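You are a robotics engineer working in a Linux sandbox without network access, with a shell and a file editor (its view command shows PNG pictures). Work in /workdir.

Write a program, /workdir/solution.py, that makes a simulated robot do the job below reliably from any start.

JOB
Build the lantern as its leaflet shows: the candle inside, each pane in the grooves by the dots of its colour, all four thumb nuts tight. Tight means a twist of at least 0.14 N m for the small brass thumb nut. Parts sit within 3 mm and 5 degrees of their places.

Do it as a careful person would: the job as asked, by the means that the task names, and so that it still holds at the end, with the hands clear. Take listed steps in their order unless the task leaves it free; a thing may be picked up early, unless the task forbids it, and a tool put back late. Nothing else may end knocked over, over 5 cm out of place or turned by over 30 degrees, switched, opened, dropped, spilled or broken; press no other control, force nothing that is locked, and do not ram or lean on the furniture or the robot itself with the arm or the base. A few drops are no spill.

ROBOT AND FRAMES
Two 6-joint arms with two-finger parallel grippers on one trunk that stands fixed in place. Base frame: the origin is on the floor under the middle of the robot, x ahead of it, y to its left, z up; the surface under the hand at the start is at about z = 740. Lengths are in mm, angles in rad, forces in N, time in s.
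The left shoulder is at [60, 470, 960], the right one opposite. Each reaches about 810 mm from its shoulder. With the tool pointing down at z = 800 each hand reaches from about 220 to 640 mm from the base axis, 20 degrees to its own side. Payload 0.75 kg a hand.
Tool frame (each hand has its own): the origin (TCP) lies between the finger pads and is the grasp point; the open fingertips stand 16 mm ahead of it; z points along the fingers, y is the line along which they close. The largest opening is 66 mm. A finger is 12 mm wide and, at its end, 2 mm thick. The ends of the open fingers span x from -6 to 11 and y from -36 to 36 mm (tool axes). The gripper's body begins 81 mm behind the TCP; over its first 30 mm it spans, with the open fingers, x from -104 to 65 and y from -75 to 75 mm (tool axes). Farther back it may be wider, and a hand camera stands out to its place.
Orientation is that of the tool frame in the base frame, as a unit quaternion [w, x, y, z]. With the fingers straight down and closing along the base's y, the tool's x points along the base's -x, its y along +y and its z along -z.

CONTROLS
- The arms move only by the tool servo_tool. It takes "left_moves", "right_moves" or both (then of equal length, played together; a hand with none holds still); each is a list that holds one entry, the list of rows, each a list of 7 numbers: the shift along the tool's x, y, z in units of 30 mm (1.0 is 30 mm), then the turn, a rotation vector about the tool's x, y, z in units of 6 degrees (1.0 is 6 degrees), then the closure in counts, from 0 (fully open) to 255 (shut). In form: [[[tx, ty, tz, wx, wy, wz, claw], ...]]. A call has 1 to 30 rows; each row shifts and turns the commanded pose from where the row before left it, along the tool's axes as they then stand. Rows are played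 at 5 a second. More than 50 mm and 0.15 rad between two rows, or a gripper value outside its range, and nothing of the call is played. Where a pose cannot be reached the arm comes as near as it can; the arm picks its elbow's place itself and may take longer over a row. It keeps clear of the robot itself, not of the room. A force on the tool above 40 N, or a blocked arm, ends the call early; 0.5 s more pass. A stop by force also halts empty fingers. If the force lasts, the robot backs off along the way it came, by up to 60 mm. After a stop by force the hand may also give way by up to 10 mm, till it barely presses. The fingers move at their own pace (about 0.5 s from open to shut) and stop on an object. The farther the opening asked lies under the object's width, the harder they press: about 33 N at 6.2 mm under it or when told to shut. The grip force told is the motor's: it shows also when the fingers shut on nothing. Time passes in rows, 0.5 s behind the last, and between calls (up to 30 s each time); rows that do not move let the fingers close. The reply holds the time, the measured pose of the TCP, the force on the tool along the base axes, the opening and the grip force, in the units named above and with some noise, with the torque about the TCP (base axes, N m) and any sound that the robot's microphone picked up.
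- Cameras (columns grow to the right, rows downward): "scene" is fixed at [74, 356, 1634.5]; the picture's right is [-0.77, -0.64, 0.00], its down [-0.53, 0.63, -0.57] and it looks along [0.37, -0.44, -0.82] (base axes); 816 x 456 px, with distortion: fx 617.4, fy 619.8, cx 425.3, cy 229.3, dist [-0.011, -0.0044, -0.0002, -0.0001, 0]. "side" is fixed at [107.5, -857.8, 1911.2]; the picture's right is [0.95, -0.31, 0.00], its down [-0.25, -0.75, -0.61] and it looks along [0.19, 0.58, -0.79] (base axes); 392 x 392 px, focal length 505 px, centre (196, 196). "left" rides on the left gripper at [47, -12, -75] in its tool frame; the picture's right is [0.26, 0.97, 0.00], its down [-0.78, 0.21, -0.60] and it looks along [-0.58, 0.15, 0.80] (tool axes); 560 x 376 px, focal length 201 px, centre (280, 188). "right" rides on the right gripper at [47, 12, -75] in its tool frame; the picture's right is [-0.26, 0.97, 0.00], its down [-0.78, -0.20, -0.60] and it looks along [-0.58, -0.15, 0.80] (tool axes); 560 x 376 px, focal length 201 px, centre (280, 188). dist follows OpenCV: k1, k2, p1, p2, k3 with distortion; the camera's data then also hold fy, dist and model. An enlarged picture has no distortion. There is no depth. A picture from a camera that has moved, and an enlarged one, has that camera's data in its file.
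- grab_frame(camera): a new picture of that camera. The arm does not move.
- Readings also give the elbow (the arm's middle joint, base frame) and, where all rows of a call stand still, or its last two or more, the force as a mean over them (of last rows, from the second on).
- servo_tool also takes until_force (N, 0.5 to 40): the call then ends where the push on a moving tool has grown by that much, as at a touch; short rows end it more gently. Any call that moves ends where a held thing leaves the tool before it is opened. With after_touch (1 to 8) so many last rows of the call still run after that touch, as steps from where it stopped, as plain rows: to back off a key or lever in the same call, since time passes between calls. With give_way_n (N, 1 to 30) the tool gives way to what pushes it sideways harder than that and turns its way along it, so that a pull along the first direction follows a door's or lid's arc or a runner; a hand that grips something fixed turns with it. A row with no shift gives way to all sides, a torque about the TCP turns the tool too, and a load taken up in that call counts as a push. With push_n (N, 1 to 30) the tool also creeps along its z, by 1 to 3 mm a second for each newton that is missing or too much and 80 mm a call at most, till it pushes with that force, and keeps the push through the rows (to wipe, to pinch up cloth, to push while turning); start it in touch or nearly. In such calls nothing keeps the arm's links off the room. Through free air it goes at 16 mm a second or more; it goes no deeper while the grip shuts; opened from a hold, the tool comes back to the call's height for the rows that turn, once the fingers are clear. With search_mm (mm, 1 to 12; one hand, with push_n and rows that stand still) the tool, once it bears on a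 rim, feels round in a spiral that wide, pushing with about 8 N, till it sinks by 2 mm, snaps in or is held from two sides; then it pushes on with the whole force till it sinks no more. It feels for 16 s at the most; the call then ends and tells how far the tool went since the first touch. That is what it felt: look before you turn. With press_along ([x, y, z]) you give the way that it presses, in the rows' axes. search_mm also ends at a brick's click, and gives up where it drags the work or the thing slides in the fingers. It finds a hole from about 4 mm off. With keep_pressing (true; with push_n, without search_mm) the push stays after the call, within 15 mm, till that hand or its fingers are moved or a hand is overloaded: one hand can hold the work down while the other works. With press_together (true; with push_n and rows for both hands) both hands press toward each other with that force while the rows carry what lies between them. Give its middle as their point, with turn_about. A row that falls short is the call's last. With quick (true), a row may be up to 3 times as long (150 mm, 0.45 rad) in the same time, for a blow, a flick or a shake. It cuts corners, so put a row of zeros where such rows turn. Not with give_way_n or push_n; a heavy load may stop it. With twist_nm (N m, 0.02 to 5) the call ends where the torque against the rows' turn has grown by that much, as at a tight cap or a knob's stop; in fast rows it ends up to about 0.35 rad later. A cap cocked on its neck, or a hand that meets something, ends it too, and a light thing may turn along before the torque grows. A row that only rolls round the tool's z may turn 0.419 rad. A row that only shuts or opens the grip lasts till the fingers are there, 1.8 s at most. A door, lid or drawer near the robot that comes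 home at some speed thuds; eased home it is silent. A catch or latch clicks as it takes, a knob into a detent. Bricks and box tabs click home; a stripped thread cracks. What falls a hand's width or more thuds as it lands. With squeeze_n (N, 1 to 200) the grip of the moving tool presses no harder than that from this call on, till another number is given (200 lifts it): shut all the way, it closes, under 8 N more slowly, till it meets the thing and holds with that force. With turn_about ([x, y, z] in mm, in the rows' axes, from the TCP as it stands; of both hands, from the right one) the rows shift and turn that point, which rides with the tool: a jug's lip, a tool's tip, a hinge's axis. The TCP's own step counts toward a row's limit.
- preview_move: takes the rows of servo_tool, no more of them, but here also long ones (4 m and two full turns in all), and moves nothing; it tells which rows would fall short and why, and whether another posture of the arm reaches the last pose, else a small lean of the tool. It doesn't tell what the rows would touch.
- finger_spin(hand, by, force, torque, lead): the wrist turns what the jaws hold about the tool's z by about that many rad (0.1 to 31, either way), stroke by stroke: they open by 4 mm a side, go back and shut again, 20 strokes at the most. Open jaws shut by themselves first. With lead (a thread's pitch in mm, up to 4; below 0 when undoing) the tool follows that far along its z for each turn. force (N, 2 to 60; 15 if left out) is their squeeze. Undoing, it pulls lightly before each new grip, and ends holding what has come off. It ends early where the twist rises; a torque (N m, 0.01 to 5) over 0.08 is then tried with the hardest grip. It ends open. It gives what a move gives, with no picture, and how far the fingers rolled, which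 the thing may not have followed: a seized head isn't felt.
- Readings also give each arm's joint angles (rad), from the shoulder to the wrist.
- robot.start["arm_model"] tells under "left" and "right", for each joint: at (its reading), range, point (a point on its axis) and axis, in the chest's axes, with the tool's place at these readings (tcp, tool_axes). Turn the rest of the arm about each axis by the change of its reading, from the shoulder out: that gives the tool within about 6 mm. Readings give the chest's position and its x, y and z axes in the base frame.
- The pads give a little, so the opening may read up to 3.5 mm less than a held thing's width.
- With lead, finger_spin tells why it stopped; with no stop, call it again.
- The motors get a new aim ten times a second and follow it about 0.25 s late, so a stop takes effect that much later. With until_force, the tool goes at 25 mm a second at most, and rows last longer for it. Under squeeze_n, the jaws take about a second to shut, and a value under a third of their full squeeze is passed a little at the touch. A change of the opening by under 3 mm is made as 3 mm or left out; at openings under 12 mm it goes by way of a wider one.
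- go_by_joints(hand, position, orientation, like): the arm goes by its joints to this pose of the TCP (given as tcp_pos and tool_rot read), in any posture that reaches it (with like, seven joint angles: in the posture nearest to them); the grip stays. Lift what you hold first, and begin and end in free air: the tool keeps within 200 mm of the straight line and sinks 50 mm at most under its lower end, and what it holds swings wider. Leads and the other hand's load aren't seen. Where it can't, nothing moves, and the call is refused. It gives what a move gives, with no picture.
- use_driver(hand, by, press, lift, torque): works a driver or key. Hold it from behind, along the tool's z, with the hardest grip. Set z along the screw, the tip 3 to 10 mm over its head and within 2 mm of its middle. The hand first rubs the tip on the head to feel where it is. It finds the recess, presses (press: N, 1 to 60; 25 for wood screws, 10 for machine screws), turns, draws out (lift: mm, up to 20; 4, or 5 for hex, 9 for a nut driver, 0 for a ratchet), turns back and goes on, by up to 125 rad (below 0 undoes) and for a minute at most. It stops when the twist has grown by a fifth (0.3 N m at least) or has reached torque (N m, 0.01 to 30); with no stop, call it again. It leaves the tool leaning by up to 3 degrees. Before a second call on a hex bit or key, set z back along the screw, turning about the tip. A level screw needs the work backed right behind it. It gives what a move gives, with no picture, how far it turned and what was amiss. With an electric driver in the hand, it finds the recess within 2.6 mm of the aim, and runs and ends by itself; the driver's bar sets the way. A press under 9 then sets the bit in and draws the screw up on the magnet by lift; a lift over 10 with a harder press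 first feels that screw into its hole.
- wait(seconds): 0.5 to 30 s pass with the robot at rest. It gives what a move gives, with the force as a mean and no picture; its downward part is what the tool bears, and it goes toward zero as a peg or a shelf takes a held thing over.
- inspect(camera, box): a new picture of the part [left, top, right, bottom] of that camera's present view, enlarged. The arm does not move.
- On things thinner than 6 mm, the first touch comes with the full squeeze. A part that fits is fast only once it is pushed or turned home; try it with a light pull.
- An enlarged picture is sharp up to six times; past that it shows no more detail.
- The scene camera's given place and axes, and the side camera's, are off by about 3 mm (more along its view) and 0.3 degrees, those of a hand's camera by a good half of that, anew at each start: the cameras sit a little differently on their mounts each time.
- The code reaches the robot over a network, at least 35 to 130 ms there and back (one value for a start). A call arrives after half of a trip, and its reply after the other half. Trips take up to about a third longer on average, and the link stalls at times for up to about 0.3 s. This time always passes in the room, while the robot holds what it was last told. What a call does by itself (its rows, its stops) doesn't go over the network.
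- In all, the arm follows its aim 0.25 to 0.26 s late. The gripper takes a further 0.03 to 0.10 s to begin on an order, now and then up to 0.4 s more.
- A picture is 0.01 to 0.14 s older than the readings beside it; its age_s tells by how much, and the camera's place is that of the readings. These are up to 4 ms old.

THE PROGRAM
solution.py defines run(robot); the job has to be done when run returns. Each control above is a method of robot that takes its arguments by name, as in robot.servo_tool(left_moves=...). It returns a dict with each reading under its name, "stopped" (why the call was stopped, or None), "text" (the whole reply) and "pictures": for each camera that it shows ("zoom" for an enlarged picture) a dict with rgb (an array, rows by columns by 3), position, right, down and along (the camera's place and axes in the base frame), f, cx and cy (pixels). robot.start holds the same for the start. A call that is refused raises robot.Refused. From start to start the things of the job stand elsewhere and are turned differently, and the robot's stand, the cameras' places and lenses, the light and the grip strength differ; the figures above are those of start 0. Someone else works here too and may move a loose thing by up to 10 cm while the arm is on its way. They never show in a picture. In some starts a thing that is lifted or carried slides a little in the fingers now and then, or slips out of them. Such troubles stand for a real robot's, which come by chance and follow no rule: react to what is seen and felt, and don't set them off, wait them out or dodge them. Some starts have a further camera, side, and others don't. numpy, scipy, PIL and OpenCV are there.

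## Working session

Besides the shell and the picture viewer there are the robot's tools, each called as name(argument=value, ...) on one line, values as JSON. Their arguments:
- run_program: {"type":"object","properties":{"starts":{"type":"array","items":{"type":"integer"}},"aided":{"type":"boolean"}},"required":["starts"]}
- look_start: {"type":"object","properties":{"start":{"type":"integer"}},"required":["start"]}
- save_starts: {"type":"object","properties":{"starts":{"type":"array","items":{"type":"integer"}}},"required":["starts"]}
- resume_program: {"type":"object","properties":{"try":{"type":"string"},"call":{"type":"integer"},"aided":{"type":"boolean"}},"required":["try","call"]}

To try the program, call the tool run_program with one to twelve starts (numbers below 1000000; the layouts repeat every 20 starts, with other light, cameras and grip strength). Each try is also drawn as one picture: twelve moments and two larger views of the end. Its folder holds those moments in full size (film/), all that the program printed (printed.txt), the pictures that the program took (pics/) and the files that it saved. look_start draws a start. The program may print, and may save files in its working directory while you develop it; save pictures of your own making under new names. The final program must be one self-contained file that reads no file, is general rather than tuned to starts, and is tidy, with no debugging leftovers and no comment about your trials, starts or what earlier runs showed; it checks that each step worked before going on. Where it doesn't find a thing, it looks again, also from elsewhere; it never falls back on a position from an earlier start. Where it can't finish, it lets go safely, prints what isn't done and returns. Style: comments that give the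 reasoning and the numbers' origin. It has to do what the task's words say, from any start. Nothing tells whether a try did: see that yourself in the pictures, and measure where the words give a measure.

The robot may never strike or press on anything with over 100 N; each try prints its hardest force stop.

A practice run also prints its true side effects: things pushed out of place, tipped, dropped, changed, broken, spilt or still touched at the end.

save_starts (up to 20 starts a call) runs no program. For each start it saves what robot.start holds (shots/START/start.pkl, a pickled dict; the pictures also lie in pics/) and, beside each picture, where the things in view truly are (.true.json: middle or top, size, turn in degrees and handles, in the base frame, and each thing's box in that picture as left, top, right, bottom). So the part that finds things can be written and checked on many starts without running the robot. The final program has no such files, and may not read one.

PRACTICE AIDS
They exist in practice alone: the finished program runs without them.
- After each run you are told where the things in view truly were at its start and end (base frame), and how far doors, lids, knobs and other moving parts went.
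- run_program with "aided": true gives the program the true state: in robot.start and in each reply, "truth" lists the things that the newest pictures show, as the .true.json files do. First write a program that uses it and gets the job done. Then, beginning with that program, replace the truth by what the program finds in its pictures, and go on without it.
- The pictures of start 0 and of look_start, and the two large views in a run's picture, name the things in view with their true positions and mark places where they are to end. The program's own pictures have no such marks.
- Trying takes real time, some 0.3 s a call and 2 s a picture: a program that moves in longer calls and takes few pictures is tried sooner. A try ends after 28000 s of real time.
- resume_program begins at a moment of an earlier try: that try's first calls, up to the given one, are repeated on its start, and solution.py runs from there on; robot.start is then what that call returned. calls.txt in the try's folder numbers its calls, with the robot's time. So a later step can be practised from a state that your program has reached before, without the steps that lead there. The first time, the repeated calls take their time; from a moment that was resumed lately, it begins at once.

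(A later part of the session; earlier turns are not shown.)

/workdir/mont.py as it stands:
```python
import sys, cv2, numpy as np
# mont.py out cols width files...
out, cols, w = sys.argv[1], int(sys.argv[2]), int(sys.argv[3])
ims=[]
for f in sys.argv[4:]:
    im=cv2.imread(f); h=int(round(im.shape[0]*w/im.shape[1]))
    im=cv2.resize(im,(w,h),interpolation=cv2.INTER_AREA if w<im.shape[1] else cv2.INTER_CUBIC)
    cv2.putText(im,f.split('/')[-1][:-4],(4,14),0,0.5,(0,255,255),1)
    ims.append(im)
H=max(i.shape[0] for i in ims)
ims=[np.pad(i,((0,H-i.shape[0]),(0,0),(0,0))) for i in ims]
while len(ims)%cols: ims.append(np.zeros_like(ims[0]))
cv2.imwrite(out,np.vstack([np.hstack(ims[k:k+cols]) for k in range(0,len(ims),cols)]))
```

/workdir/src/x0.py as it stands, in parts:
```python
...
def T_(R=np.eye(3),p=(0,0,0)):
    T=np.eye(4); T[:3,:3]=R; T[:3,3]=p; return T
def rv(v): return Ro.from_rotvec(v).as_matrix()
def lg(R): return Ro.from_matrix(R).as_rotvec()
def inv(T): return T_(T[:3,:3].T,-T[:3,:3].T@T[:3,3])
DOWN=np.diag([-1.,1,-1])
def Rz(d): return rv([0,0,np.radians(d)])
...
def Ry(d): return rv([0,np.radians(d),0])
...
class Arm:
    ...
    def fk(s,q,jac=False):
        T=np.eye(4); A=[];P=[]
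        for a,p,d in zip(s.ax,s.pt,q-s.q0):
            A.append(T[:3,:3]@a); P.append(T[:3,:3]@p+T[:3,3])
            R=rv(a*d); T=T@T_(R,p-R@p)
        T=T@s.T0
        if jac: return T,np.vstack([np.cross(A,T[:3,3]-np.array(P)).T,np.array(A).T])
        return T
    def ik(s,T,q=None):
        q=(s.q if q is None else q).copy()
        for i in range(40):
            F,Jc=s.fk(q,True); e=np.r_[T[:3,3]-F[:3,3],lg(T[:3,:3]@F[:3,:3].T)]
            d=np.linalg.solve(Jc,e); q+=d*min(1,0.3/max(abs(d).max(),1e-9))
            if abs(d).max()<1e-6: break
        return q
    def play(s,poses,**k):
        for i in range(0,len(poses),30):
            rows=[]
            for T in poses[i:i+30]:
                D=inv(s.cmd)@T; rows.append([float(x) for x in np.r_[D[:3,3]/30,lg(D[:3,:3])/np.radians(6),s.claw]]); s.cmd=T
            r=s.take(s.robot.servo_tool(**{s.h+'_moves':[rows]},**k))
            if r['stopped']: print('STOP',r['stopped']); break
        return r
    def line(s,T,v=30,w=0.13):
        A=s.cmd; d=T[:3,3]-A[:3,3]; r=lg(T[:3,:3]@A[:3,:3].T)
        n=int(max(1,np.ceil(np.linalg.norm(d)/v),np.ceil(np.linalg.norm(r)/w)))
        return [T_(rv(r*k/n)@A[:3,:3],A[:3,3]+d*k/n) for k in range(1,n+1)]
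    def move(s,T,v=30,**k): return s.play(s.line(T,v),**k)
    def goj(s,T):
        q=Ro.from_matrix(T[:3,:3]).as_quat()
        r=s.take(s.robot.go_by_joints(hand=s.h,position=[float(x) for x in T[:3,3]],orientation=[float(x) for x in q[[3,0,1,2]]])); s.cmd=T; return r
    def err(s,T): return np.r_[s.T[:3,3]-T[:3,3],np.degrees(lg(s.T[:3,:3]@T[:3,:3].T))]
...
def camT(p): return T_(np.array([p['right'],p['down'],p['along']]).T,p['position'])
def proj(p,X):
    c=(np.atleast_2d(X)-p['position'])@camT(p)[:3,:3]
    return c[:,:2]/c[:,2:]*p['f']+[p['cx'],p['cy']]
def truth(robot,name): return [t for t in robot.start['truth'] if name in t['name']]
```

run_program(starts=[5], aided=true)

```text
start 5: the program crashed; ended at 8 s after 7 calls; force stops 0; side effects: none; picture: runs/004_start5/film.png
truly, at the start (base frame, mm): weighted lantern base middle [456.0, -96.0, 812.0], turned 19.0 degrees; grooved post middle [532.0, -357.0, 800.0], turned -86.0 degrees; grooved post middle [536.0, -408.0, 800.0], turned -86.0 degrees; grooved post middle [540.0, -460.0, 800.0], turned -86.0 degrees; grooved post middle [544.0, -512.0, 800.0], turned -86.0 degrees; red pane middle [492.0, 174.0, 798.0], turned 12.0 degrees; yellow pane middle [481.0, 222.0, 798.0], turned 12.0 degrees; blue pane middle [513.0, 76.0, 798.0], turned 12.0 degrees; green pane middle [503.0, 125.0, 798.0], turned 12.0 degrees; battery candle middle [385.0, 40.0, 761.0], turned 106.0 degrees; lantern roof middle [397.0, -457.0, 759.0], turned -85.0 degrees; small brass thumb nut middle [368.0, -288.0, 748.0], turned -172.0 degrees; small brass thumb nut middle [525.0, -233.0, 748.0], turned 176.0 degrees; small brass thumb nut middle [478.0, -230.0, 748.0], turned 169.0 degrees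; small brass thumb nut middle [569.0, -270.0, 748.0], turned 93.0 degrees; pane holder middle [497.0, 149.0, 753.0], turned -78.0 degrees
truly, at the end (base frame, mm): weighted lantern base middle [456.0, -96.0, 812.0], turned 19.0 degrees; grooved post middle [532.0, -357.0, 800.0], turned -86.0 degrees; grooved post middle [536.0, -408.0, 800.0], turned -86.0 degrees; grooved post middle [540.0, -460.0, 800.0], turned -86.0 degrees; grooved post middle [544.0, -512.0, 800.0], turned -86.0 degrees; red pane middle [492.0, 174.0, 798.0], turned 12.0 degrees; yellow pane middle [481.0, 222.0, 798.0], turned 12.0 degrees; blue pane middle [513.0, 76.0, 798.0], turned 12.0 degrees; green pane middle [503.0, 125.0, 798.0], turned 12.0 degrees; battery candle middle [385.0, 40.0, 761.0], turned 106.0 degrees; lantern roof middle [397.0, -457.0, 759.0], turned -85.0 degrees; small brass thumb nut middle [368.0, -288.0, 748.0], turned -172.0 degrees; small brass thumb nut middle [525.0, -233.0, 748.0], turned 176.0 degrees; small brass thumb nut middle [478.0, -230.0, 748.0], turned 169.0 degrees; small brass thumb nut middle [569.0, -270.0, 748.0], turned 93.0 degrees; leaflet middle [700.0, -147.0, 873.0], turned -90.0 degrees
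{'name': 'weighted lantern base', 'centre': [456.0, -96.0, 812.0], 'size': [132.0, 132.0, 144.0], 'yaw': 19.0, 'tilt': 0, 'foot_top_z': [740.0, 884.0]}
[  2.3   -2.9  -11.3    0.92   1.83   0.11]
[-2.8  -4.3  -5.8  -0.8   0.8  -0.11]
[-1.3  -2.1  -6.2  -0.57  0.57 -0.49]
Traceback (most recent call last):
  File "solution.py", line 88, in run
    t=time.time(); R.dither(np.array([.025,.035,.035,.05,.05,.05]),14);
                   ~~~~~~~~^^^^^^^^^^^^^^^^^^^^^^^^^^^^^^^^^^^^^^^^^^^
  File "solution.py", line 58, in dither
    return s.play([s.fk(q+amp*(-1)**k*(1-(1-lo)*k/n)) for k in range(n)]+[T])
           ~~~~~~^^^^^^^^^^^^^^^^^^^^^^^^^^^^^^^^^^^^^^^^^^^^^^^^^^^^^^^^^^^^
  File "solution.py", line 44, in play
    r=s.take(s.robot.servo_tool(**{s.h+'_moves':[rows]},**k))
             ~~~~~~~~~~~~~~~~~~^^^^^^^^^^^^^^^^^^^^^^^^^^^^^
Refused: row 2 steps farther than a row can; nothing moved
```

```bash
cd /workdir; D=$(ls -d runs/* | tail -1); ls $D; python3 mont.py v/a.png 2 816 $(ls $D/pics/*zoom*.png | sed -n 1,2p); python3 mont.py v/b.png 3 560 $(ls $D/pics/*.png | sed -n 7,24p | sed -n '2p;3p;10,20p' | head -9)
```

```text
calls.txt
film
film.png
pics
printed.txt
solution.pyTraceback (most recent call last):
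  File "/workdir/mont.py", line 10, in <module>
    H=max(i.shape[0] for i in ims)
ValueError: max() iterable argument is empty
```

```bash
cd /workdir; sed -i 's/np.array(\[.025,.035,.035,.05,.05,.05\])/np.array([.02,.03,-.03,.04,.04,.04])/' src/e1.py; cat src/x0.py src/e1.py > solution.py
```

```text
(no output)
```

run_program(starts=[5], aided=true)

```text
start 5: the program ran to its end; ended at 76 s after 49 calls; force stops 0; side effects: none; picture: runs/005_start5/film.png
truly, at the start (base frame, mm): weighted lantern base middle [456.0, -96.0, 812.0], turned 19.0 degrees; grooved post middle [532.0, -357.0, 800.0], turned -86.0 degrees; grooved post middle [536.0, -408.0, 800.0], turned -86.0 degrees; grooved post middle [540.0, -460.0, 800.0], turned -86.0 degrees; grooved post middle [544.0, -512.0, 800.0], turned -86.0 degrees; red pane middle [492.0, 174.0, 798.0], turned 12.0 degrees; yellow pane middle [481.0, 222.0, 798.0], turned 12.0 degrees; blue pane middle [513.0, 76.0, 798.0], turned 12.0 degrees; green pane middle [503.0, 125.0, 798.0], turned 12.0 degrees; battery candle middle [385.0, 40.0, 761.0], turned 106.0 degrees; lantern roof middle [397.0, -457.0, 759.0], turned -85.0 degrees; small brass thumb nut middle [368.0, -288.0, 748.0], turned -172.0 degrees; small brass thumb nut middle [525.0, -233.0, 748.0], turned 176.0 degrees; small brass thumb nut middle [478.0, -230.0, 748.0], turned 169.0 degrees; small brass thumb nut middle [569.0, -270.0, 748.0], turned 93.0 degrees; pane holder middle [497.0, 149.0, 753.0], turned -78.0 degrees
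truly, at the end (base frame, mm): weighted lantern base middle [456.0, -96.0, 812.0], turned 19.0 degrees; grooved post middle [532.0, -356.0, 800.0], turned -86.0 degrees; grooved post middle [536.0, -408.0, 800.0], turned -86.0 degrees; grooved post middle [540.0, -460.0, 800.0], turned -86.0 degrees; grooved post middle [544.0, -512.0, 800.0], turned -86.0 degrees; red pane middle [492.0, 174.0, 798.0], turned 12.0 degrees; yellow pane middle [481.0, 222.0, 798.0], turned 12.0 degrees; blue pane middle [513.0, 76.0, 798.0], turned 12.0 degrees; green pane middle [503.0, 125.0, 798.0], turned 12.0 degrees; battery candle middle [385.0, 40.0, 761.0], turned 106.0 degrees; lantern roof middle [397.0, -457.0, 759.0], turned -85.0 degrees; small brass thumb nut middle [368.0, -288.0, 748.0], turned -172.0 degrees; small brass thumb nut middle [525.0, -233.0, 748.0], turned 176.0 degrees; small brass thumb nut middle [478.0, -230.0, 748.0], turned 169.0 degrees; small brass thumb nut middle [569.0, -270.0, 748.0], turned 93.0 degrees; pane holder middle [497.0, 149.0, 753.0], turned -78.0 degrees
{'name': 'weighted lantern base', 'centre': [456.0, -96.0, 812.0], 'size': [132.0, 132.0, 144.0], 'yaw': 19.0, 'tilt': 0, 'foot_top_z': [740.0, 884.0]}
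[  2.2   -2.8  -11.5    0.92   1.83   0.  ]
[-3.3 -4.3 -5.5 -0.8  0.8  0. ]
[-1.1  -1.7  -6.2  -0.57  0.57 -0.49]
0 [-2.8  -3.5  -7.2  -0.69  0.8   0.46] [ -1.7   -0.8  -14.9   -1.15   1.15   0.23] [-1.44  0.13 24.04  1.26 -5.77 -9.59] [ 1.23 25.07  5.49 -0.11 -2.27 -2.76] 2.9
1 [ -2.1   -0.8  -14.9   -1.15   1.32  -0.23] [ -0.5    0.4  -13.7   -1.07   0.87   0.11] [ 0.94 25.76  4.29  2.09  0.42  4.65] [ 2.18 28.09 -4.05 -2.62 -0.1   0.5 ] 2.1
2 [-2.9   0.7  -6.9  -0.58  0.72 -0.15] [ -1.4   -3.3  -16.4   -1.2    1.28   0.17] [ 4.13 10.    4.91  1.29  1.16  6.63] [-2.62 19.76 19.06 -0.1  -8.21 -5.56] 2.3
3 [ -1.6   -3.2  -16.5   -1.27   1.18  -0.2 ] [ -2.2   -3.1  -17.1   -1.43   1.16   0.22] [-1.58 19.03 20.72 -1.86 -9.53  1.96] [  0.2   19.01  22.8   -4.27 -10.02  -3.29] 3.3
4 [ -2.6   -1.6  -14.1   -1.22   1.34   0.46] [ -2.5   -2.4  -14.3   -1.36   1.25  -0.13] [ 0.97 21.38  8.41  0.48  1.84 -7.04] [ 0.73 19.59 12.37 -2.14  0.22  3.07] 2.3
5 [ -2.9   -0.9  -14.4   -0.97   1.4    0.22] [ -4.1   -3.5  -20.1   -1.44   1.73   0.22] [ 0.86 20.59 10.82  4.37 -1.99 -3.22] [ -0.38  19.58  31.95   2.38 -12.3   -4.37] 2.1
6 [  0.2    2.7  -19.4   -1.37   1.72  -0.23] [ -0.8   -0.2  -15.4   -1.49   1.26   0.23] [ 2.63 41.93  0.2   3.13 -3.85  6.34] [ 2.59 27.12  9.91 -3.97 -3.2  -1.06] 2.0
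7 [-0.2   0.2  -6.6  -0.69  0.57  0.11] [ -0.7    1.1  -22.6   -1.95   1.26  -0.11] [ 0.31 15.36 -6.31  0.57  6.56 -1.54] [ 3.41 31.79 17.75 -3.35 -9.18  4.64] 1.8
8 [ -4.6    2.9  -16.    -2.06   1.6   -0.11] [ -1.3   -2.6  -14.9   -1.49   0.92  -0.11] [ 12.14  45.   -16.69  -1.06  17.26  14.48] [ 0.44 26.78  9.11 -4.59 -5.68  3.91] 2.3
```

```bash
cd /workdir; D=$(ls -d runs/* | tail -1); ls $D $D/pics | tr '\n' ' '; python3 mont.py v/a.png 2 816 $(ls $D/pics/*zoom*.png | sed -n 1,2p)
```

```text
runs/005_start5: calls.txt film film.png log.pkl pics printed.txt solution.py  runs/005_start5/pics: 000_left.json 000_left.png 000_right.json 000_right.png 000_scene.json 000_scene.png 000_side.json 000_side.png 003_zoom.json 003_zoom.png 005_zoom.json 005_zoom.png 009_zoom.json 009_zoom.png 013_zoom.json 013_zoom.png 017_zoom.json 017_zoom.png 021_zoom.json 021_zoom.png 025_zoom.json 025_zoom.png 029_zoom.json 029_zoom.png 033_zoom.json 033_zoom.png 037_zoom.json 037_zoom.png 041_zoom.json 041_zoom.png 044_right.json 044_right.png 045_zoom.json 045_zoom.png 048_zoom.json 048_zoom.png 051_zoom.json 051_zoom.png 055_zoom.json 055_zoom.png 060_left.json 060_left.png 061_zoom.json 061_zoom.png 
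```

```bash
cd /workdir; P=runs/005_start5/pics; python3 mont.py v/b.png 3 560 $P/{009,013,017,041,044_right,045,048,051,055,060_left,061}*.png
```

```text
(no output)
```

View /workdir/v/a.png

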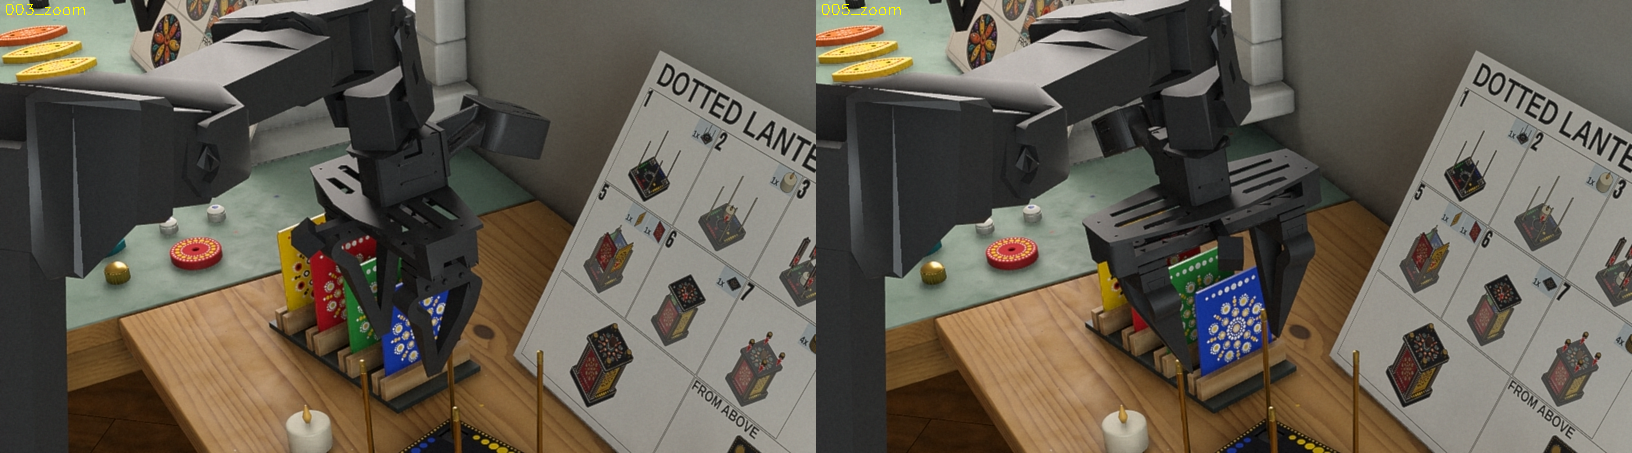

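View /workdir/v/b.png

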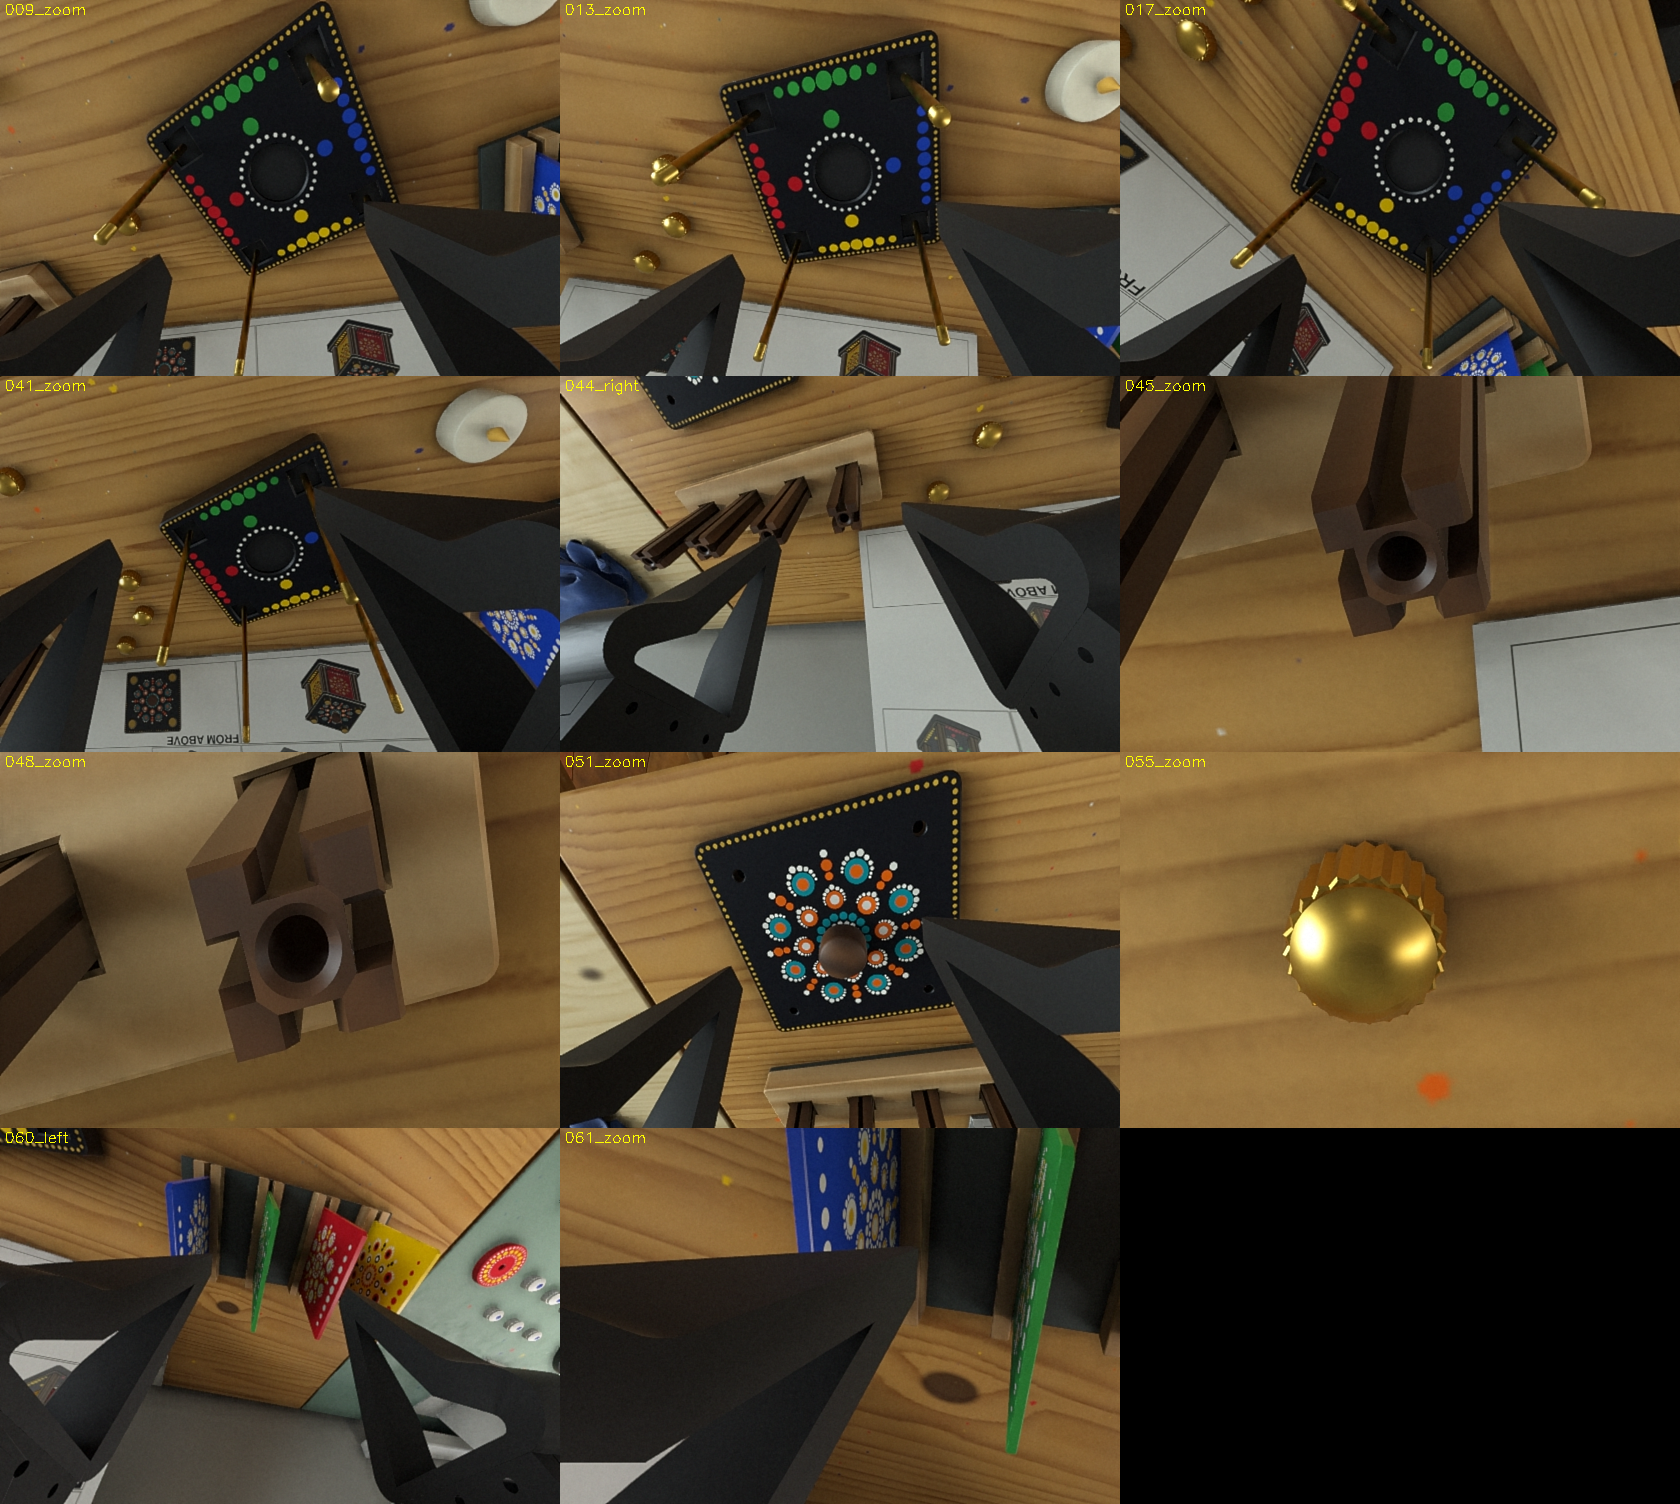

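```bash
cd /workdir
cat > a1.py <<'E'
exec(open('src/x0.py').read())
D=pickle.load(open('runs/005_start5/log.pkl','rb')); log=D['log']
for e in log[-2:]: print(e['T'][:3,3], e['cmd'][:3,3], e['q'], e['pic']['position'])
def blobs(rgb):
    hsv=cv2.cvtColor(cv2.GaussianBlur(rgb,(0,0),0.8),cv2.COLOR_RGB2HSV).astype(int); H,S,V=hsv[...,0],hsv[...,1],hsv[...,2]
    out={}
    for c,m in dict(red=((H<6)|(H>170))&(S>150)&(V>60),green=(H>50)&(H<85)&(S>100)&(V>45),blue=(H>105)&(H<125)&(S>140)&(V>55),yellow=(H>21)&(H<32)&(S>170)&(V>90)).items():
        n,l,st,ce=cv2.connectedComponentsWithStats(m.astype(np.uint8))
        out[c]=[(ce[i],st[i,4]) for i in range(1,n) if st[i,4]>15]
    return out
e=log[3]; p=e['pic']
b=blobs(p['rgb'])
for c in b: print(c,[(tuple(np.round(x[0]).astype(int).tolist()),int(x[1])) for x in b[c]][:12])
pts=np.float32([[271,118],[333,164],[291,220],[235,184]])
mod=np.float32([[-33,0],[0,33],[33,0],[0,-33]])
Hh=cv2.getPerspectiveTransform(mod*6+450,pts)
im=cv2.warpPerspective(p['rgb'],Hh,(900,900),flags=cv2.WARP_INVERSE_MAP|cv2.INTER_CUBIC)
cv2.imwrite('v/a.png',(255*(im[:,:,::-1]/255.)**0.6).astype(np.uint8))
E
python3 a1.py
```

```text
[485.6 125.3 882.4] [513.  76. 900.] [ 0.68  0.82  0.87 -0.    1.5   0.85] [444.3 102.3 958.8]
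[485.6 125.3 882.4] [513.  76. 900.] [ 0.68  0.82  0.87 -0.    1.5   0.85] [444.3 102.3 958.7]
red [((193, 148), 86), ((207, 187), 644), ((235, 183), 192), ((220, 224), 60), ((311, 349), 25), ((324, 357), 56), ((324, 372), 22)]
green [((311, 68), 113), ((270, 78), 923), ((233, 88), 167), ((218, 92), 111), ((271, 119), 268)]
blue [((360, 111), 77), ((362, 127), 133), ((364, 157), 517), ((333, 165), 215), ((365, 186), 94), ((366, 199), 77), ((545, 334), 365)]
yellow [((377, 115), 50), ((100, 175), 63), ((106, 198), 20), ((291, 220), 142), ((114, 227), 97), ((332, 238), 41), ((320, 240), 58), ((296, 244), 287), ((273, 247), 57), ((262, 249), 40), ((84, 264), 97), ((198, 353), 25)]
```

View /workdir/v/a.png

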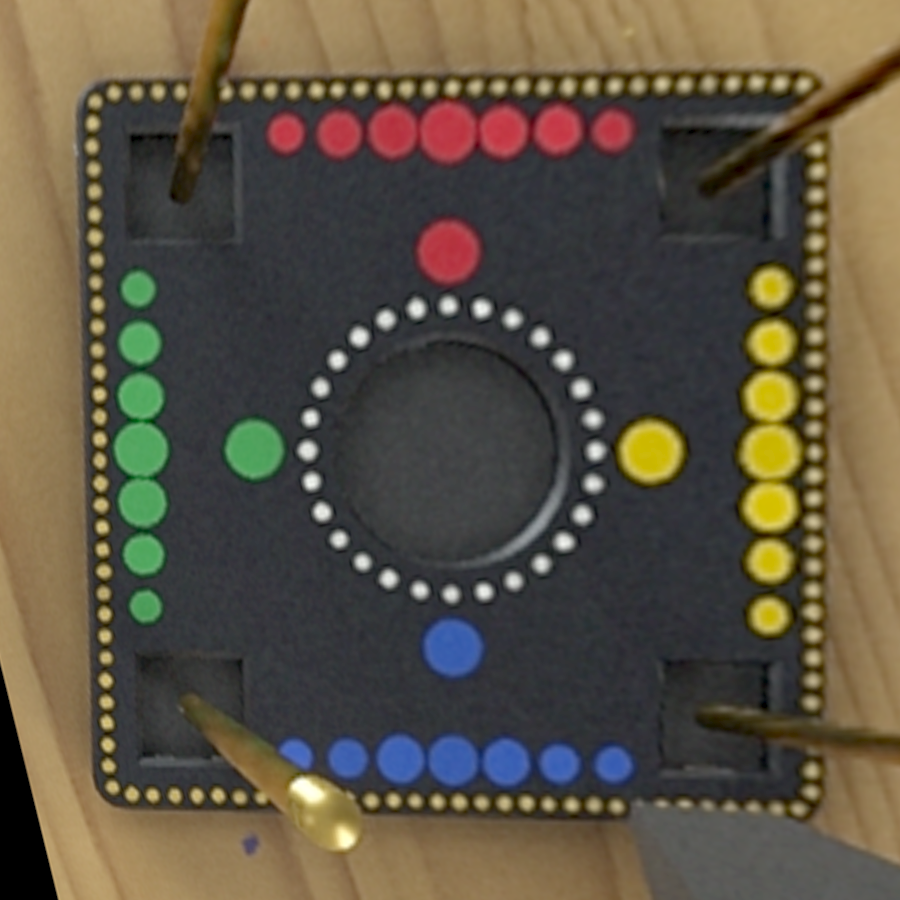

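```bash
cd /workdir
cat > src/v0.py <<'E'
from scipy.optimize import least_squares
def base_dots(ring=25.5,inner=35.,row=55.5,sp=9.5,bord=63.5):
    D=[]
    for k in range(28): a=k*2*np.pi/28; D.append((ring*np.cos(a),ring*np.sin(a),1.5,0))
    for k in range(4):
        c,s=np.cos(k*np.pi/2),np.sin(k*np.pi/2)
        L=[(inner,0,5.2,1)]+[(row,sp*j,5-0.65*abs(j),2) for j in range(-3,4)]+[(bord,bord*j/16,1.2,3) for j in range(-16,16)]
        D+=[(c*x-s*y,s*x+c*y,r,g) for x,y,r,g in L]
    return np.array(D)
def Kmat(p): return np.array([[p['f'],0,p['cx']-.5],[0,p['f'],p['cy']-.5],[0,0,1]])
def rectify(p,C,half,s,img=None):
    n=int(2*half*s)+1; A=np.array([[1/s,0,-half],[0,1/s,-half],[0,0,1]])
    H=Kmat(p)@C[:3][:,[0,1,3]]@A
    return cv2.warpPerspective(p['rgb'] if img is None else img,H,(n,n),flags=cv2.WARP_INVERSE_MAP|cv2.INTER_CUBIC),H
def match_dots(p,C,dots,search,use=None,s=4,half=76):
    g=p['rgb'].max(2).astype(np.float32)
    im,H=rectify(p,C,half,s,g)
    tp=np.zeros_like(im,dtype=np.uint8)
    for x,y,r,_ in dots: cv2.circle(tp,(int((x+half)*s*16),int((y+half)*s*16)),int(r*s*16),255,-1,cv2.LINE_AA,4)
    tp=cv2.GaussianBlur(tp.astype(np.float32),(0,0),max(0.7,0.6*s*np.linalg.norm(C[:3,3])/p['f']))
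    out=[]
    for i,(x,y,r,_) in enumerate(dots):
        if use is not None and not use[i]: continue
        u,v=int(round((x+half)*s)),int(round((y+half)*s)); w=int((r+1.3)*s); m=int(search*s)
        c=cv2.matchTemplate(im[v-w-m:v+w+m+1,u-w-m:u+w+m+1],tp[v-w:v+w+1,u-w:u+w+1],cv2.TM_CCOEFF_NORMED)
        b,a=np.unravel_index(c.argmax(),c.shape)
        if c[b,a]<0.8 or min(a,b)==0 or max(a,b)==2*m: continue
        da=a-m+0.5*(c[b,a-1]-c[b,a+1])/(c[b,a-1]-2*c[b,a]+c[b,a+1]); db=b-m+0.5*(c[b-1,a]-c[b+1,a])/(c[b-1,a]-2*c[b,a]+c[b+1,a])
        h=H@[(x+half)*s+da,(y+half)*s+db,1]
        out.append((i,h[0]/h[2],h[1]/h[2],da/s,db/s))
    return np.array(out).reshape(-1,5)
def pnp(p,C,X,uv):
    K=Kmat(p)
    def f(d):
        c=(X@rv(d[3:]).T+d[:3])@C[:3,:3].T+C[:3,3]; h=c@K.T
        return (h[:,:2]/h[:,2:]-uv).ravel()
    r=least_squares(f,np.zeros(6),loss='soft_l1',f_scale=0.3,x_scale=[1,1,1,.01,.01,.01])
    return C@T_(rv(r.x[3:]),r.x[:3]),np.median(abs(r.fun))
def colour_maps(rgb):
    f=rgb.astype(np.float32)+8; R,G,B=f[...,0],f[...,1],f[...,2]
    return dict(red=np.clip((R-1.9*np.maximum(G,B))/R*3,0,1)*(R>50),green=np.clip((G-1.25*np.maximum(R,B))/G*4,0,1),blue=np.clip((B-1.35*np.maximum(R,G))/B*4,0,1),
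      yellow=np.clip((np.minimum(R,G/0.85)-2.8*B)/R*4,0,1)*np.clip((G/R-0.72)*15,0,1))
def find_base(p,Cw,c0,half=130):
    # Cw: world->camera ; coarse search on plane z=760
    s=0.7; C=Cw@T_(p=[c0[0],c0[1],760]); im,_=rectify(p,C,half,s); M=colour_maps(im); dots=base_dots()
    best=(-1,)
    n=int(66*s)
    for yaw in range(0,360,4):
        R=Rz(yaw)[:2,:2]; sc=0
        for k,c in enumerate(['yellow','blue','green','red']):
            tp=np.zeros((2*n+21,2*n+21),np.float32)
            for x,y,r,g in dots[28+40*k:28+40*k+8]:
                u=R@[x,y]*s+n+10; cv2.circle(tp,(int(u[0]*16),int(u[1]*16)),int((r+1)*s*16),1,-1,cv2.LINE_8,4)
            tp=cv2.GaussianBlur(tp,(0,0),1.5); tp/=tp.sum(); tp-=0.5*cv2.GaussianBlur(tp,(0,0),7)
            sc=sc+np.sqrt(np.maximum(cv2.filter2D(M[c],-1,tp),0))
        v,u=np.unravel_index(sc.argmax(),sc.shape)
        if sc[v,u]>best[0]: best=(sc[v,u],u/s-half,v/s-half,yaw)
    return C@T_(Rz(best[3]),[best[1],best[2],0]),best
def fit_base(p,C,dots):
    X=np.c_[dots[:,:2],np.zeros(len(dots))]; big=(dots[:,3]==1)|((dots[:,3]==2))
    for se,use in ((4.5,big),(3,big),(2,dots[:,3]<3),(1.5,None),(1,None)):
        m=match_dots(p,C,dots,se,use)
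        if len(m)<6: return None,m,9
        C,e=pnp(p,C,X[m[:,0].astype(int)],m[:,1:3])
    return C,m,e
E
cat > a1.py <<'E'
exec(open('src/x0.py').read()); exec(open('src/v0.py').read())
D=pickle.load(open('runs/005_start5/log.pkl','rb')); log=D['log']
dots=base_dots(); res=[]
for e in log:
    if e['tag']!='base': continue
    p=e['pic']; C,b=find_base(p,inv(camT(p)),[456,-96]); C,m,er=fit_base(p,C,dots)
    if C is None: print('fail',b); continue
    W=camT(p)@C
    Tt=T_(Rz(19),[456,-96,760])@inv(C)@inv(camT(p))@e['T']
    print(len(m),round(er,2),W[:3,3],np.degrees(lg(W[:3,:3])),'true-read',Tt[:3,3]-e['T'][:3,3],np.degrees(lg(Tt[:3,:3]@e['T'][:3,:3].T)),e['q'])
    res.append(m)
m=np.vstack(res); i=m[:,0].astype(int)
for g in range(4):
    k=dots[i,3]==g; xy=dots[i[k],:2]; d=m[k,3:]
    rad=xy/np.linalg.norm(xy,axis=1)[:,None]
    if g>=2: rad=np.sign(xy)*(abs(xy)>=abs(xy).max(1)[:,None]-1e-6)
    tan=xy-rad*abs(xy).max(1)[:,None]
    print(g,k.sum(),np.mean((d*rad).sum(1)),(d*tan).sum()/max((tan*tan).sum(),1e-9),d.std())
E
python3 a1.py
```

```text
121 0.35 [448.2  -95.54 757.84] [ 3.44  3.69 16.15] true-read [-3.76  6.15  0.62] [-2.77 -4.19  2.84] [0.78 0.69 1.01 0.   1.47 0.78]
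109 0.26 [448.24 -94.92 757.64] [ 3.39  3.41 16.32] true-read [-3.15  5.72  0.99] [-2.77 -3.91  2.67] [ 0.78  0.69  1.   -0.    1.47  0.45]
117 0.28 [448.51 -92.5  760.13] [ 3.53  3.82 16.42] true-read [-4.01  4.14  0.06] [-2.84 -4.34  2.56] [ 0.75  0.75  0.9  -0.    1.52 -0.37]
119 0.27 [447.69 -91.8  759.03] [ 3.94  3.55 16.51] true-read [-2.7   4.68  1.18] [-3.29 -4.14  2.47] [ 0.76  0.75  0.9  -0.01  1.52 -1.15]
108 0.22 [447.59 -94.65 760.11] [ 3.37  3.76 16.35] true-read [-3.14  5.97 -0.1 ] [-2.69 -4.25  2.64] [ 0.76  0.75  0.89 -0.    1.53  1.21]
117 0.37 [446.79 -95.16 759.04] [ 3.07  2.86 16.41] true-read [0.51 5.92 1.05] [-2.55 -3.32  2.59] [0.76 0.75 0.91 0.   1.51 1.99]
103 0.32 [445.59 -92.02 757.72] [ 3.75  2.17 16.22] true-read [2.35 6.58 3.1 ] [-3.33 -2.75  2.77] [ 0.75  0.38  1.29 -0.01  1.5   0.75]
107 0.18 [442.61 -95.56 753.74] [ 3.06  4.65 17.64] true-read [-7.6   6.81 -1.39] [-2.24 -5.07  1.35] [ 0.92  0.85  0.51 -0.    1.83  0.92]
83 0.22 [ 449.16 -103.03  752.83] [ 2.79  3.23 15.32] true-read [-1.63  6.47  1.52] [-2.21 -3.64  3.67] [ 0.87  0.44  1.47 -0.    1.26  0.88]
0 248 0.14216600699783924 0.03436688293604332 0.18734121364038378
1 35 0.18820904189986842 0.0 0.22080448019178414
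2 236 0.3238437595936051 0.0034544627556883254 0.2885514593829401
3 465 -0.2563400905721092 0.0016774021154909052 0.40860079453760806
```

```bash
cd /workdir; cat > a1.py <<'E'
exec(open('src/x0.py').read()); exec(open('src/v0.py').read())
D=pickle.load(open('runs/005_start5/log.pkl','rb')); log=[e for e in D['log'] if e['tag']=='base']
par=np.array([25.6,35.2,55.8,9.5,63.2]); Cs=[find_base(e['pic'],inv(camT(e['pic'])),[456,-96])[0] for e in log]
for it in range(3):
    dots=base_dots(*par); ms=[]
    for k,e in enumerate(log):
        Cs[k],m,er=fit_base(e['pic'],Cs[k],dots); ms.append(m)
    def f(x):
        d=base_dots(*x[:4],par[4]); X=np.c_[d[:,:2],np.zeros(len(d))]; r=[]
        for k,e in enumerate(log):
            C=Cs[k]@T_(rv(x[9+6*k:12+6*k]),x[6+6*k:9+6*k]); h=(X[ms[k][:,0].astype(int)]@C[:3,:3].T+C[:3,3])@Kmat(e['pic']).T
            r.append((h[:,:2]/h[:,2:]-ms[k][:,1:3]).ravel())
        return np.concatenate(r)
    r=least_squares(f,np.r_[par[:4],0,0,np.zeros(6*len(log))],loss='soft_l1',f_scale=.2); par[:4]=r.x[:4]; print(par,np.median(abs(r.fun)),[len(m) for m in ms])
m=np.vstack(ms); i=m[:,0].astype(int)
for k in range(4):
    R=Rz(90*k)[:2,:2]
    print(k,' '.join('%d:%.2f,%.2f'%(j,*(m[i==28+40*k+j,3:].mean(0)@R)) for j in list(range(0,8))+list(range(8,40,3)) if (i==28+40*k+j).sum()>1))
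acc=np.median([rectify(e['pic'],C,72,7)[0] for e,C in zip(log,Cs)],0)
im=(255*(acc[:,:,::-1]/255.)**0.6).astype(np.uint8)
for x in (-66,66,46,-46): 
    u=int((x+72)*7); im[u,::4]=(0,255,255); im[::4,u]=(0,255,255)
cv2.imwrite('v/a.png',im)
E
python3 a1.py
```

```text
[25.65 35.2  55.83  9.54 63.2 ] 0.15648235397037524 [111, 103, 112, 115, 106, 114, 86, 99, 82]
[25.66 35.2  55.85  9.54 63.2 ] 0.15692247480413357 [111, 102, 115, 113, 106, 114, 88, 97, 82]
[25.66 35.2  55.85  9.54 63.2 ] 0.1573786781796116 [112, 102, 115, 114, 106, 114, 88, 99, 81]
0 0:-0.19,-0.02 1:-0.23,0.02 2:-0.10,-0.01 3:-0.16,-0.05 4:-0.12,-0.06 5:-0.10,-0.15 6:-0.10,-0.02 7:-0.19,0.16 11:-0.24,-0.68 14:-0.09,-0.68 17:-0.23,-0.66 20:-0.09,-0.31 23:-0.11,-0.14 26:-0.11,0.08 29:-0.04,0.15 32:-0.00,0.42 35:-0.17,0.56 38:-0.10,0.79
1 0:0.09,0.04 1:0.03,0.16 2:0.11,0.17 3:0.04,0.32 4:-0.08,0.13 5:-0.09,0.05 6:0.01,0.09 7:-0.02,0.28 26:0.19,-0.77 29:0.14,-0.47 32:0.06,-0.55 35:0.08,-0.28 38:0.33,0.05
2 0:0.23,0.10 1:0.02,0.01 2:0.16,-0.09 3:0.23,-0.07 4:0.22,-0.04 5:0.08,-0.15 6:0.05,0.02 7:0.11,0.16 8:-0.39,0.76
3 0:-0.16,-0.20 1:0.14,-0.11 2:-0.13,-0.13 3:0.15,-0.12 4:0.05,-0.04 5:-0.02,-0.13 6:0.15,-0.04 7:-0.06,-0.17 11:0.21,-0.22 14:-0.01,0.15 17:0.01,0.37 20:0.16,0.43 23:0.09,0.60 26:0.05,0.77
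```

View /workdir/v/a.png

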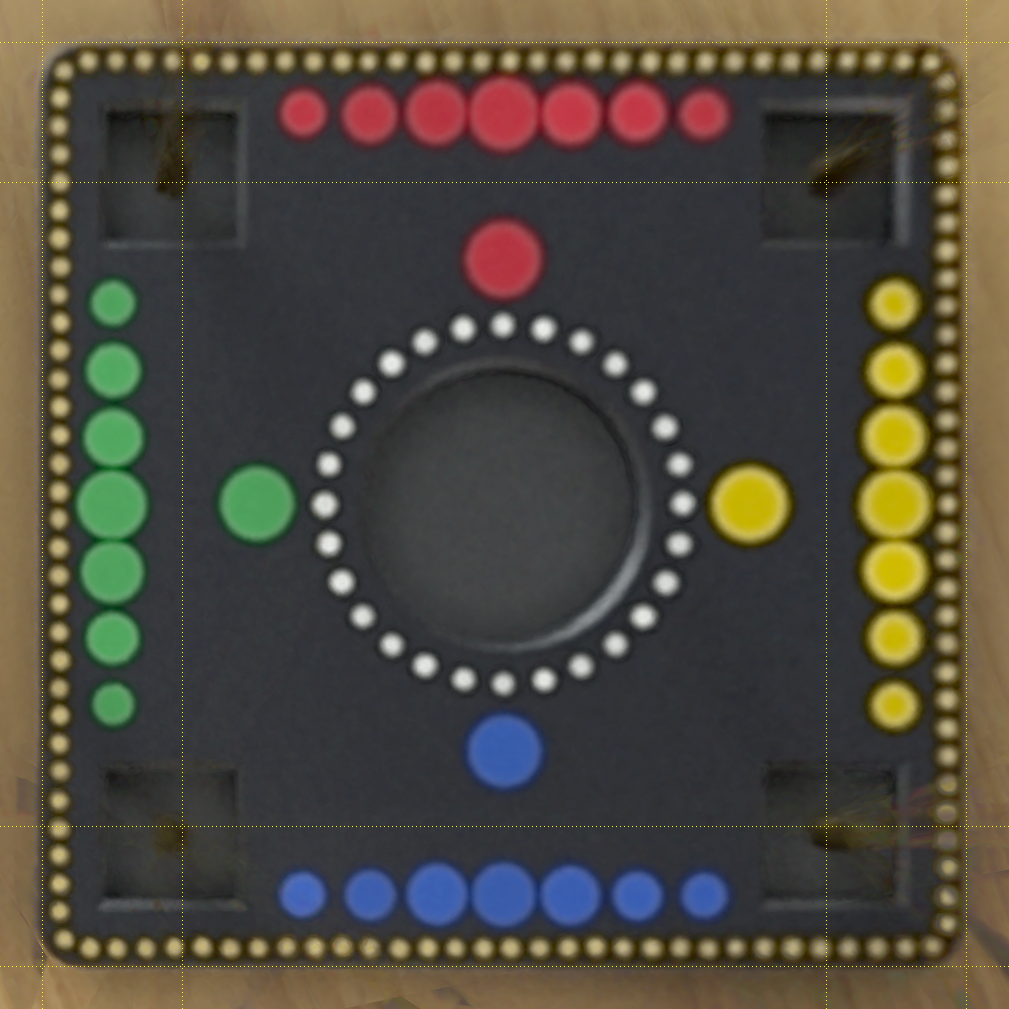

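```bash
cd /workdir; cat >> src/x0.py <<'E'
class Lab:
    def __init__(s,robot):
        s.robot=robot; s.R=Arm(robot,'right'); s.L=Arm(robot,'left'); s.log=[]
        for A in (s.R,s.L): A.mount=inv(A.T)@camT(robot.start['pictures'][A.h])
    def snap(s,tag,A,X=None,zoom=1,cam=None):
        robot=s.robot; cam=cam or A.h
        if X is None: r=robot.grab_frame(camera=cam); p=r['pictures'][cam]
        else:
            p=robot.start['pictures'][cam]; H,W=p['rgb'].shape[:2]
            if cam==A.h:
                C=A.T@A.mount; p=dict(p,position=C[:3,3],right=C[:3,0],down=C[:3,1],along=C[:3,2])
            u,v=proj(p,X)[0]; w,h=W/zoom/2,H/zoom/2
            u=np.clip(u,w,W-w); v=np.clip(v,h,H-h)
            r=robot.inspect(camera=cam,box=[int(u-w),int(v-h),int(u+w),int(v+h)]); p=r['pictures']['zoom']
        s.log.append(dict(tag=tag,pic=p,T=A.T,q=A.q,h=A.h,cmd=A.cmd,truth=r.get('truth'),r={k:v for k,v in A.r.items() if k not in('pictures','truth')})); return p
    def save(s): pickle.dump(dict(log=s.log,start=dict(s.robot.start)),open('log.pkl','wb'))
def tilted(head,tilt,roll=0): return Rz(head)@Ry(-tilt)@DOWN@Rz(roll)
E
cat > src/e2.py <<'E'
def run(robot):
    lab=Lab(robot); R,L=lab.R,lab.L; rng=np.random.default_rng(1)
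    tb=truth(robot,'base')[0]; B=np.array(tb['centre']); B[2]=760; dots=base_dots(25.66,35.2,55.85,9.54,63.2)
    try:
      for A,O,sg in ((L,R,1),(R,L,-1)):
        O.goj(T_(DOWN,[330,-sg*400,1050])); A.goj(T_(DOWN,[330,sg*200,1000])); n=0
        while n<26:
            P=B+[rng.uniform(-250,20),sg*rng.uniform(-40,260),rng.uniform(170,290)]
            d=B-P; head=np.degrees(np.arctan2(d[1],d[0])); el=np.degrees(np.arctan2(np.hypot(*d[:2]),-d[2]))
            if el<20: Rm=tilted(rng.uniform(0,360),rng.uniform(0,15))
            else: Rm=tilted(head+rng.uniform(-25,25),el-rng.uniform(0,25),rng.uniform(-60,60))
            T=T_(Rm,P); q=A.ik(T,A.ik(T_(DOWN,[330,sg*200,1000]),A.q0))
            if np.linalg.norm(A.fk(q)[:3,3]-P)>0.1 or q[2]<0.45 or abs(q[5])>2.6 or abs(q[3])>1.2 or not 0.4<q[4]<2.1: continue
            c=inv(T@A.mount)@np.r_[B,1]
            if c[1]/c[2]>0.1 or c[1]/c[2]<-0.6 or abs(c[0]/c[2])>0.8: continue
            q0=A.ik(A.cmd); m=int(max(abs(q-q0)/[.07,.07,.07,.07,.07,.1]))+3
            A.play([A.fk(q0+(q-q0)*k/m) for k in range(1,m+1)]+[T]); n+=1
            lab.snap('base',A,B,float(np.clip(np.linalg.norm(c[:3])/170,1.3,3)))
      # drag test
      Wb=T_(Rz(tb['yaw']),B); rod=Wb@[-47.5,-47.5,0,1]
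      want=T_(tilted(40,0),[rod[0],rod[1],925]); R.goj(want)
      for z in (925,925,820,820):
        p=lab.snap('base',R,B,1.3); C,b=find_base(p,inv(camT(p)),B); C,m,er=fit_base(p,C,dots)
        Tt=Wb@inv(C)@inv(camT(p))@R.T; want[2,3]=z; print('true',Tt[:3,3],np.degrees(lg(Tt[:3,:3]@want[:3,:3].T)),want[:3,3])
        R.move(T_(want[:3,:3]@Tt[:3,:3].T@R.cmd[:3,:3],R.cmd[:3,3]+want[:3,3]-Tt[:3,3]))
      R.claw=255; r=R.play([R.cmd]*4); print(r['right_gripper_width'],r['right_grip_force'],r['right_mean force']); lab.snap('grip',R)
      for k in range(5):
        r=R.play(R.line(T_(p=[-13,-13,0])@R.cmd,5)); print(R.err(R.cmd),r['right_ft_force'],r['right_ft_torque'])
      lab.snap('drag',R,B,3,'scene')
      R.claw=0; R.play([R.cmd]*4); R.move(T_(p=[0,0,120])@R.cmd); lab.snap('end',R)
    finally: lab.save()
E
cat src/x0.py src/v0.py src/e2.py > solution.py
```

```text
(no output)
```

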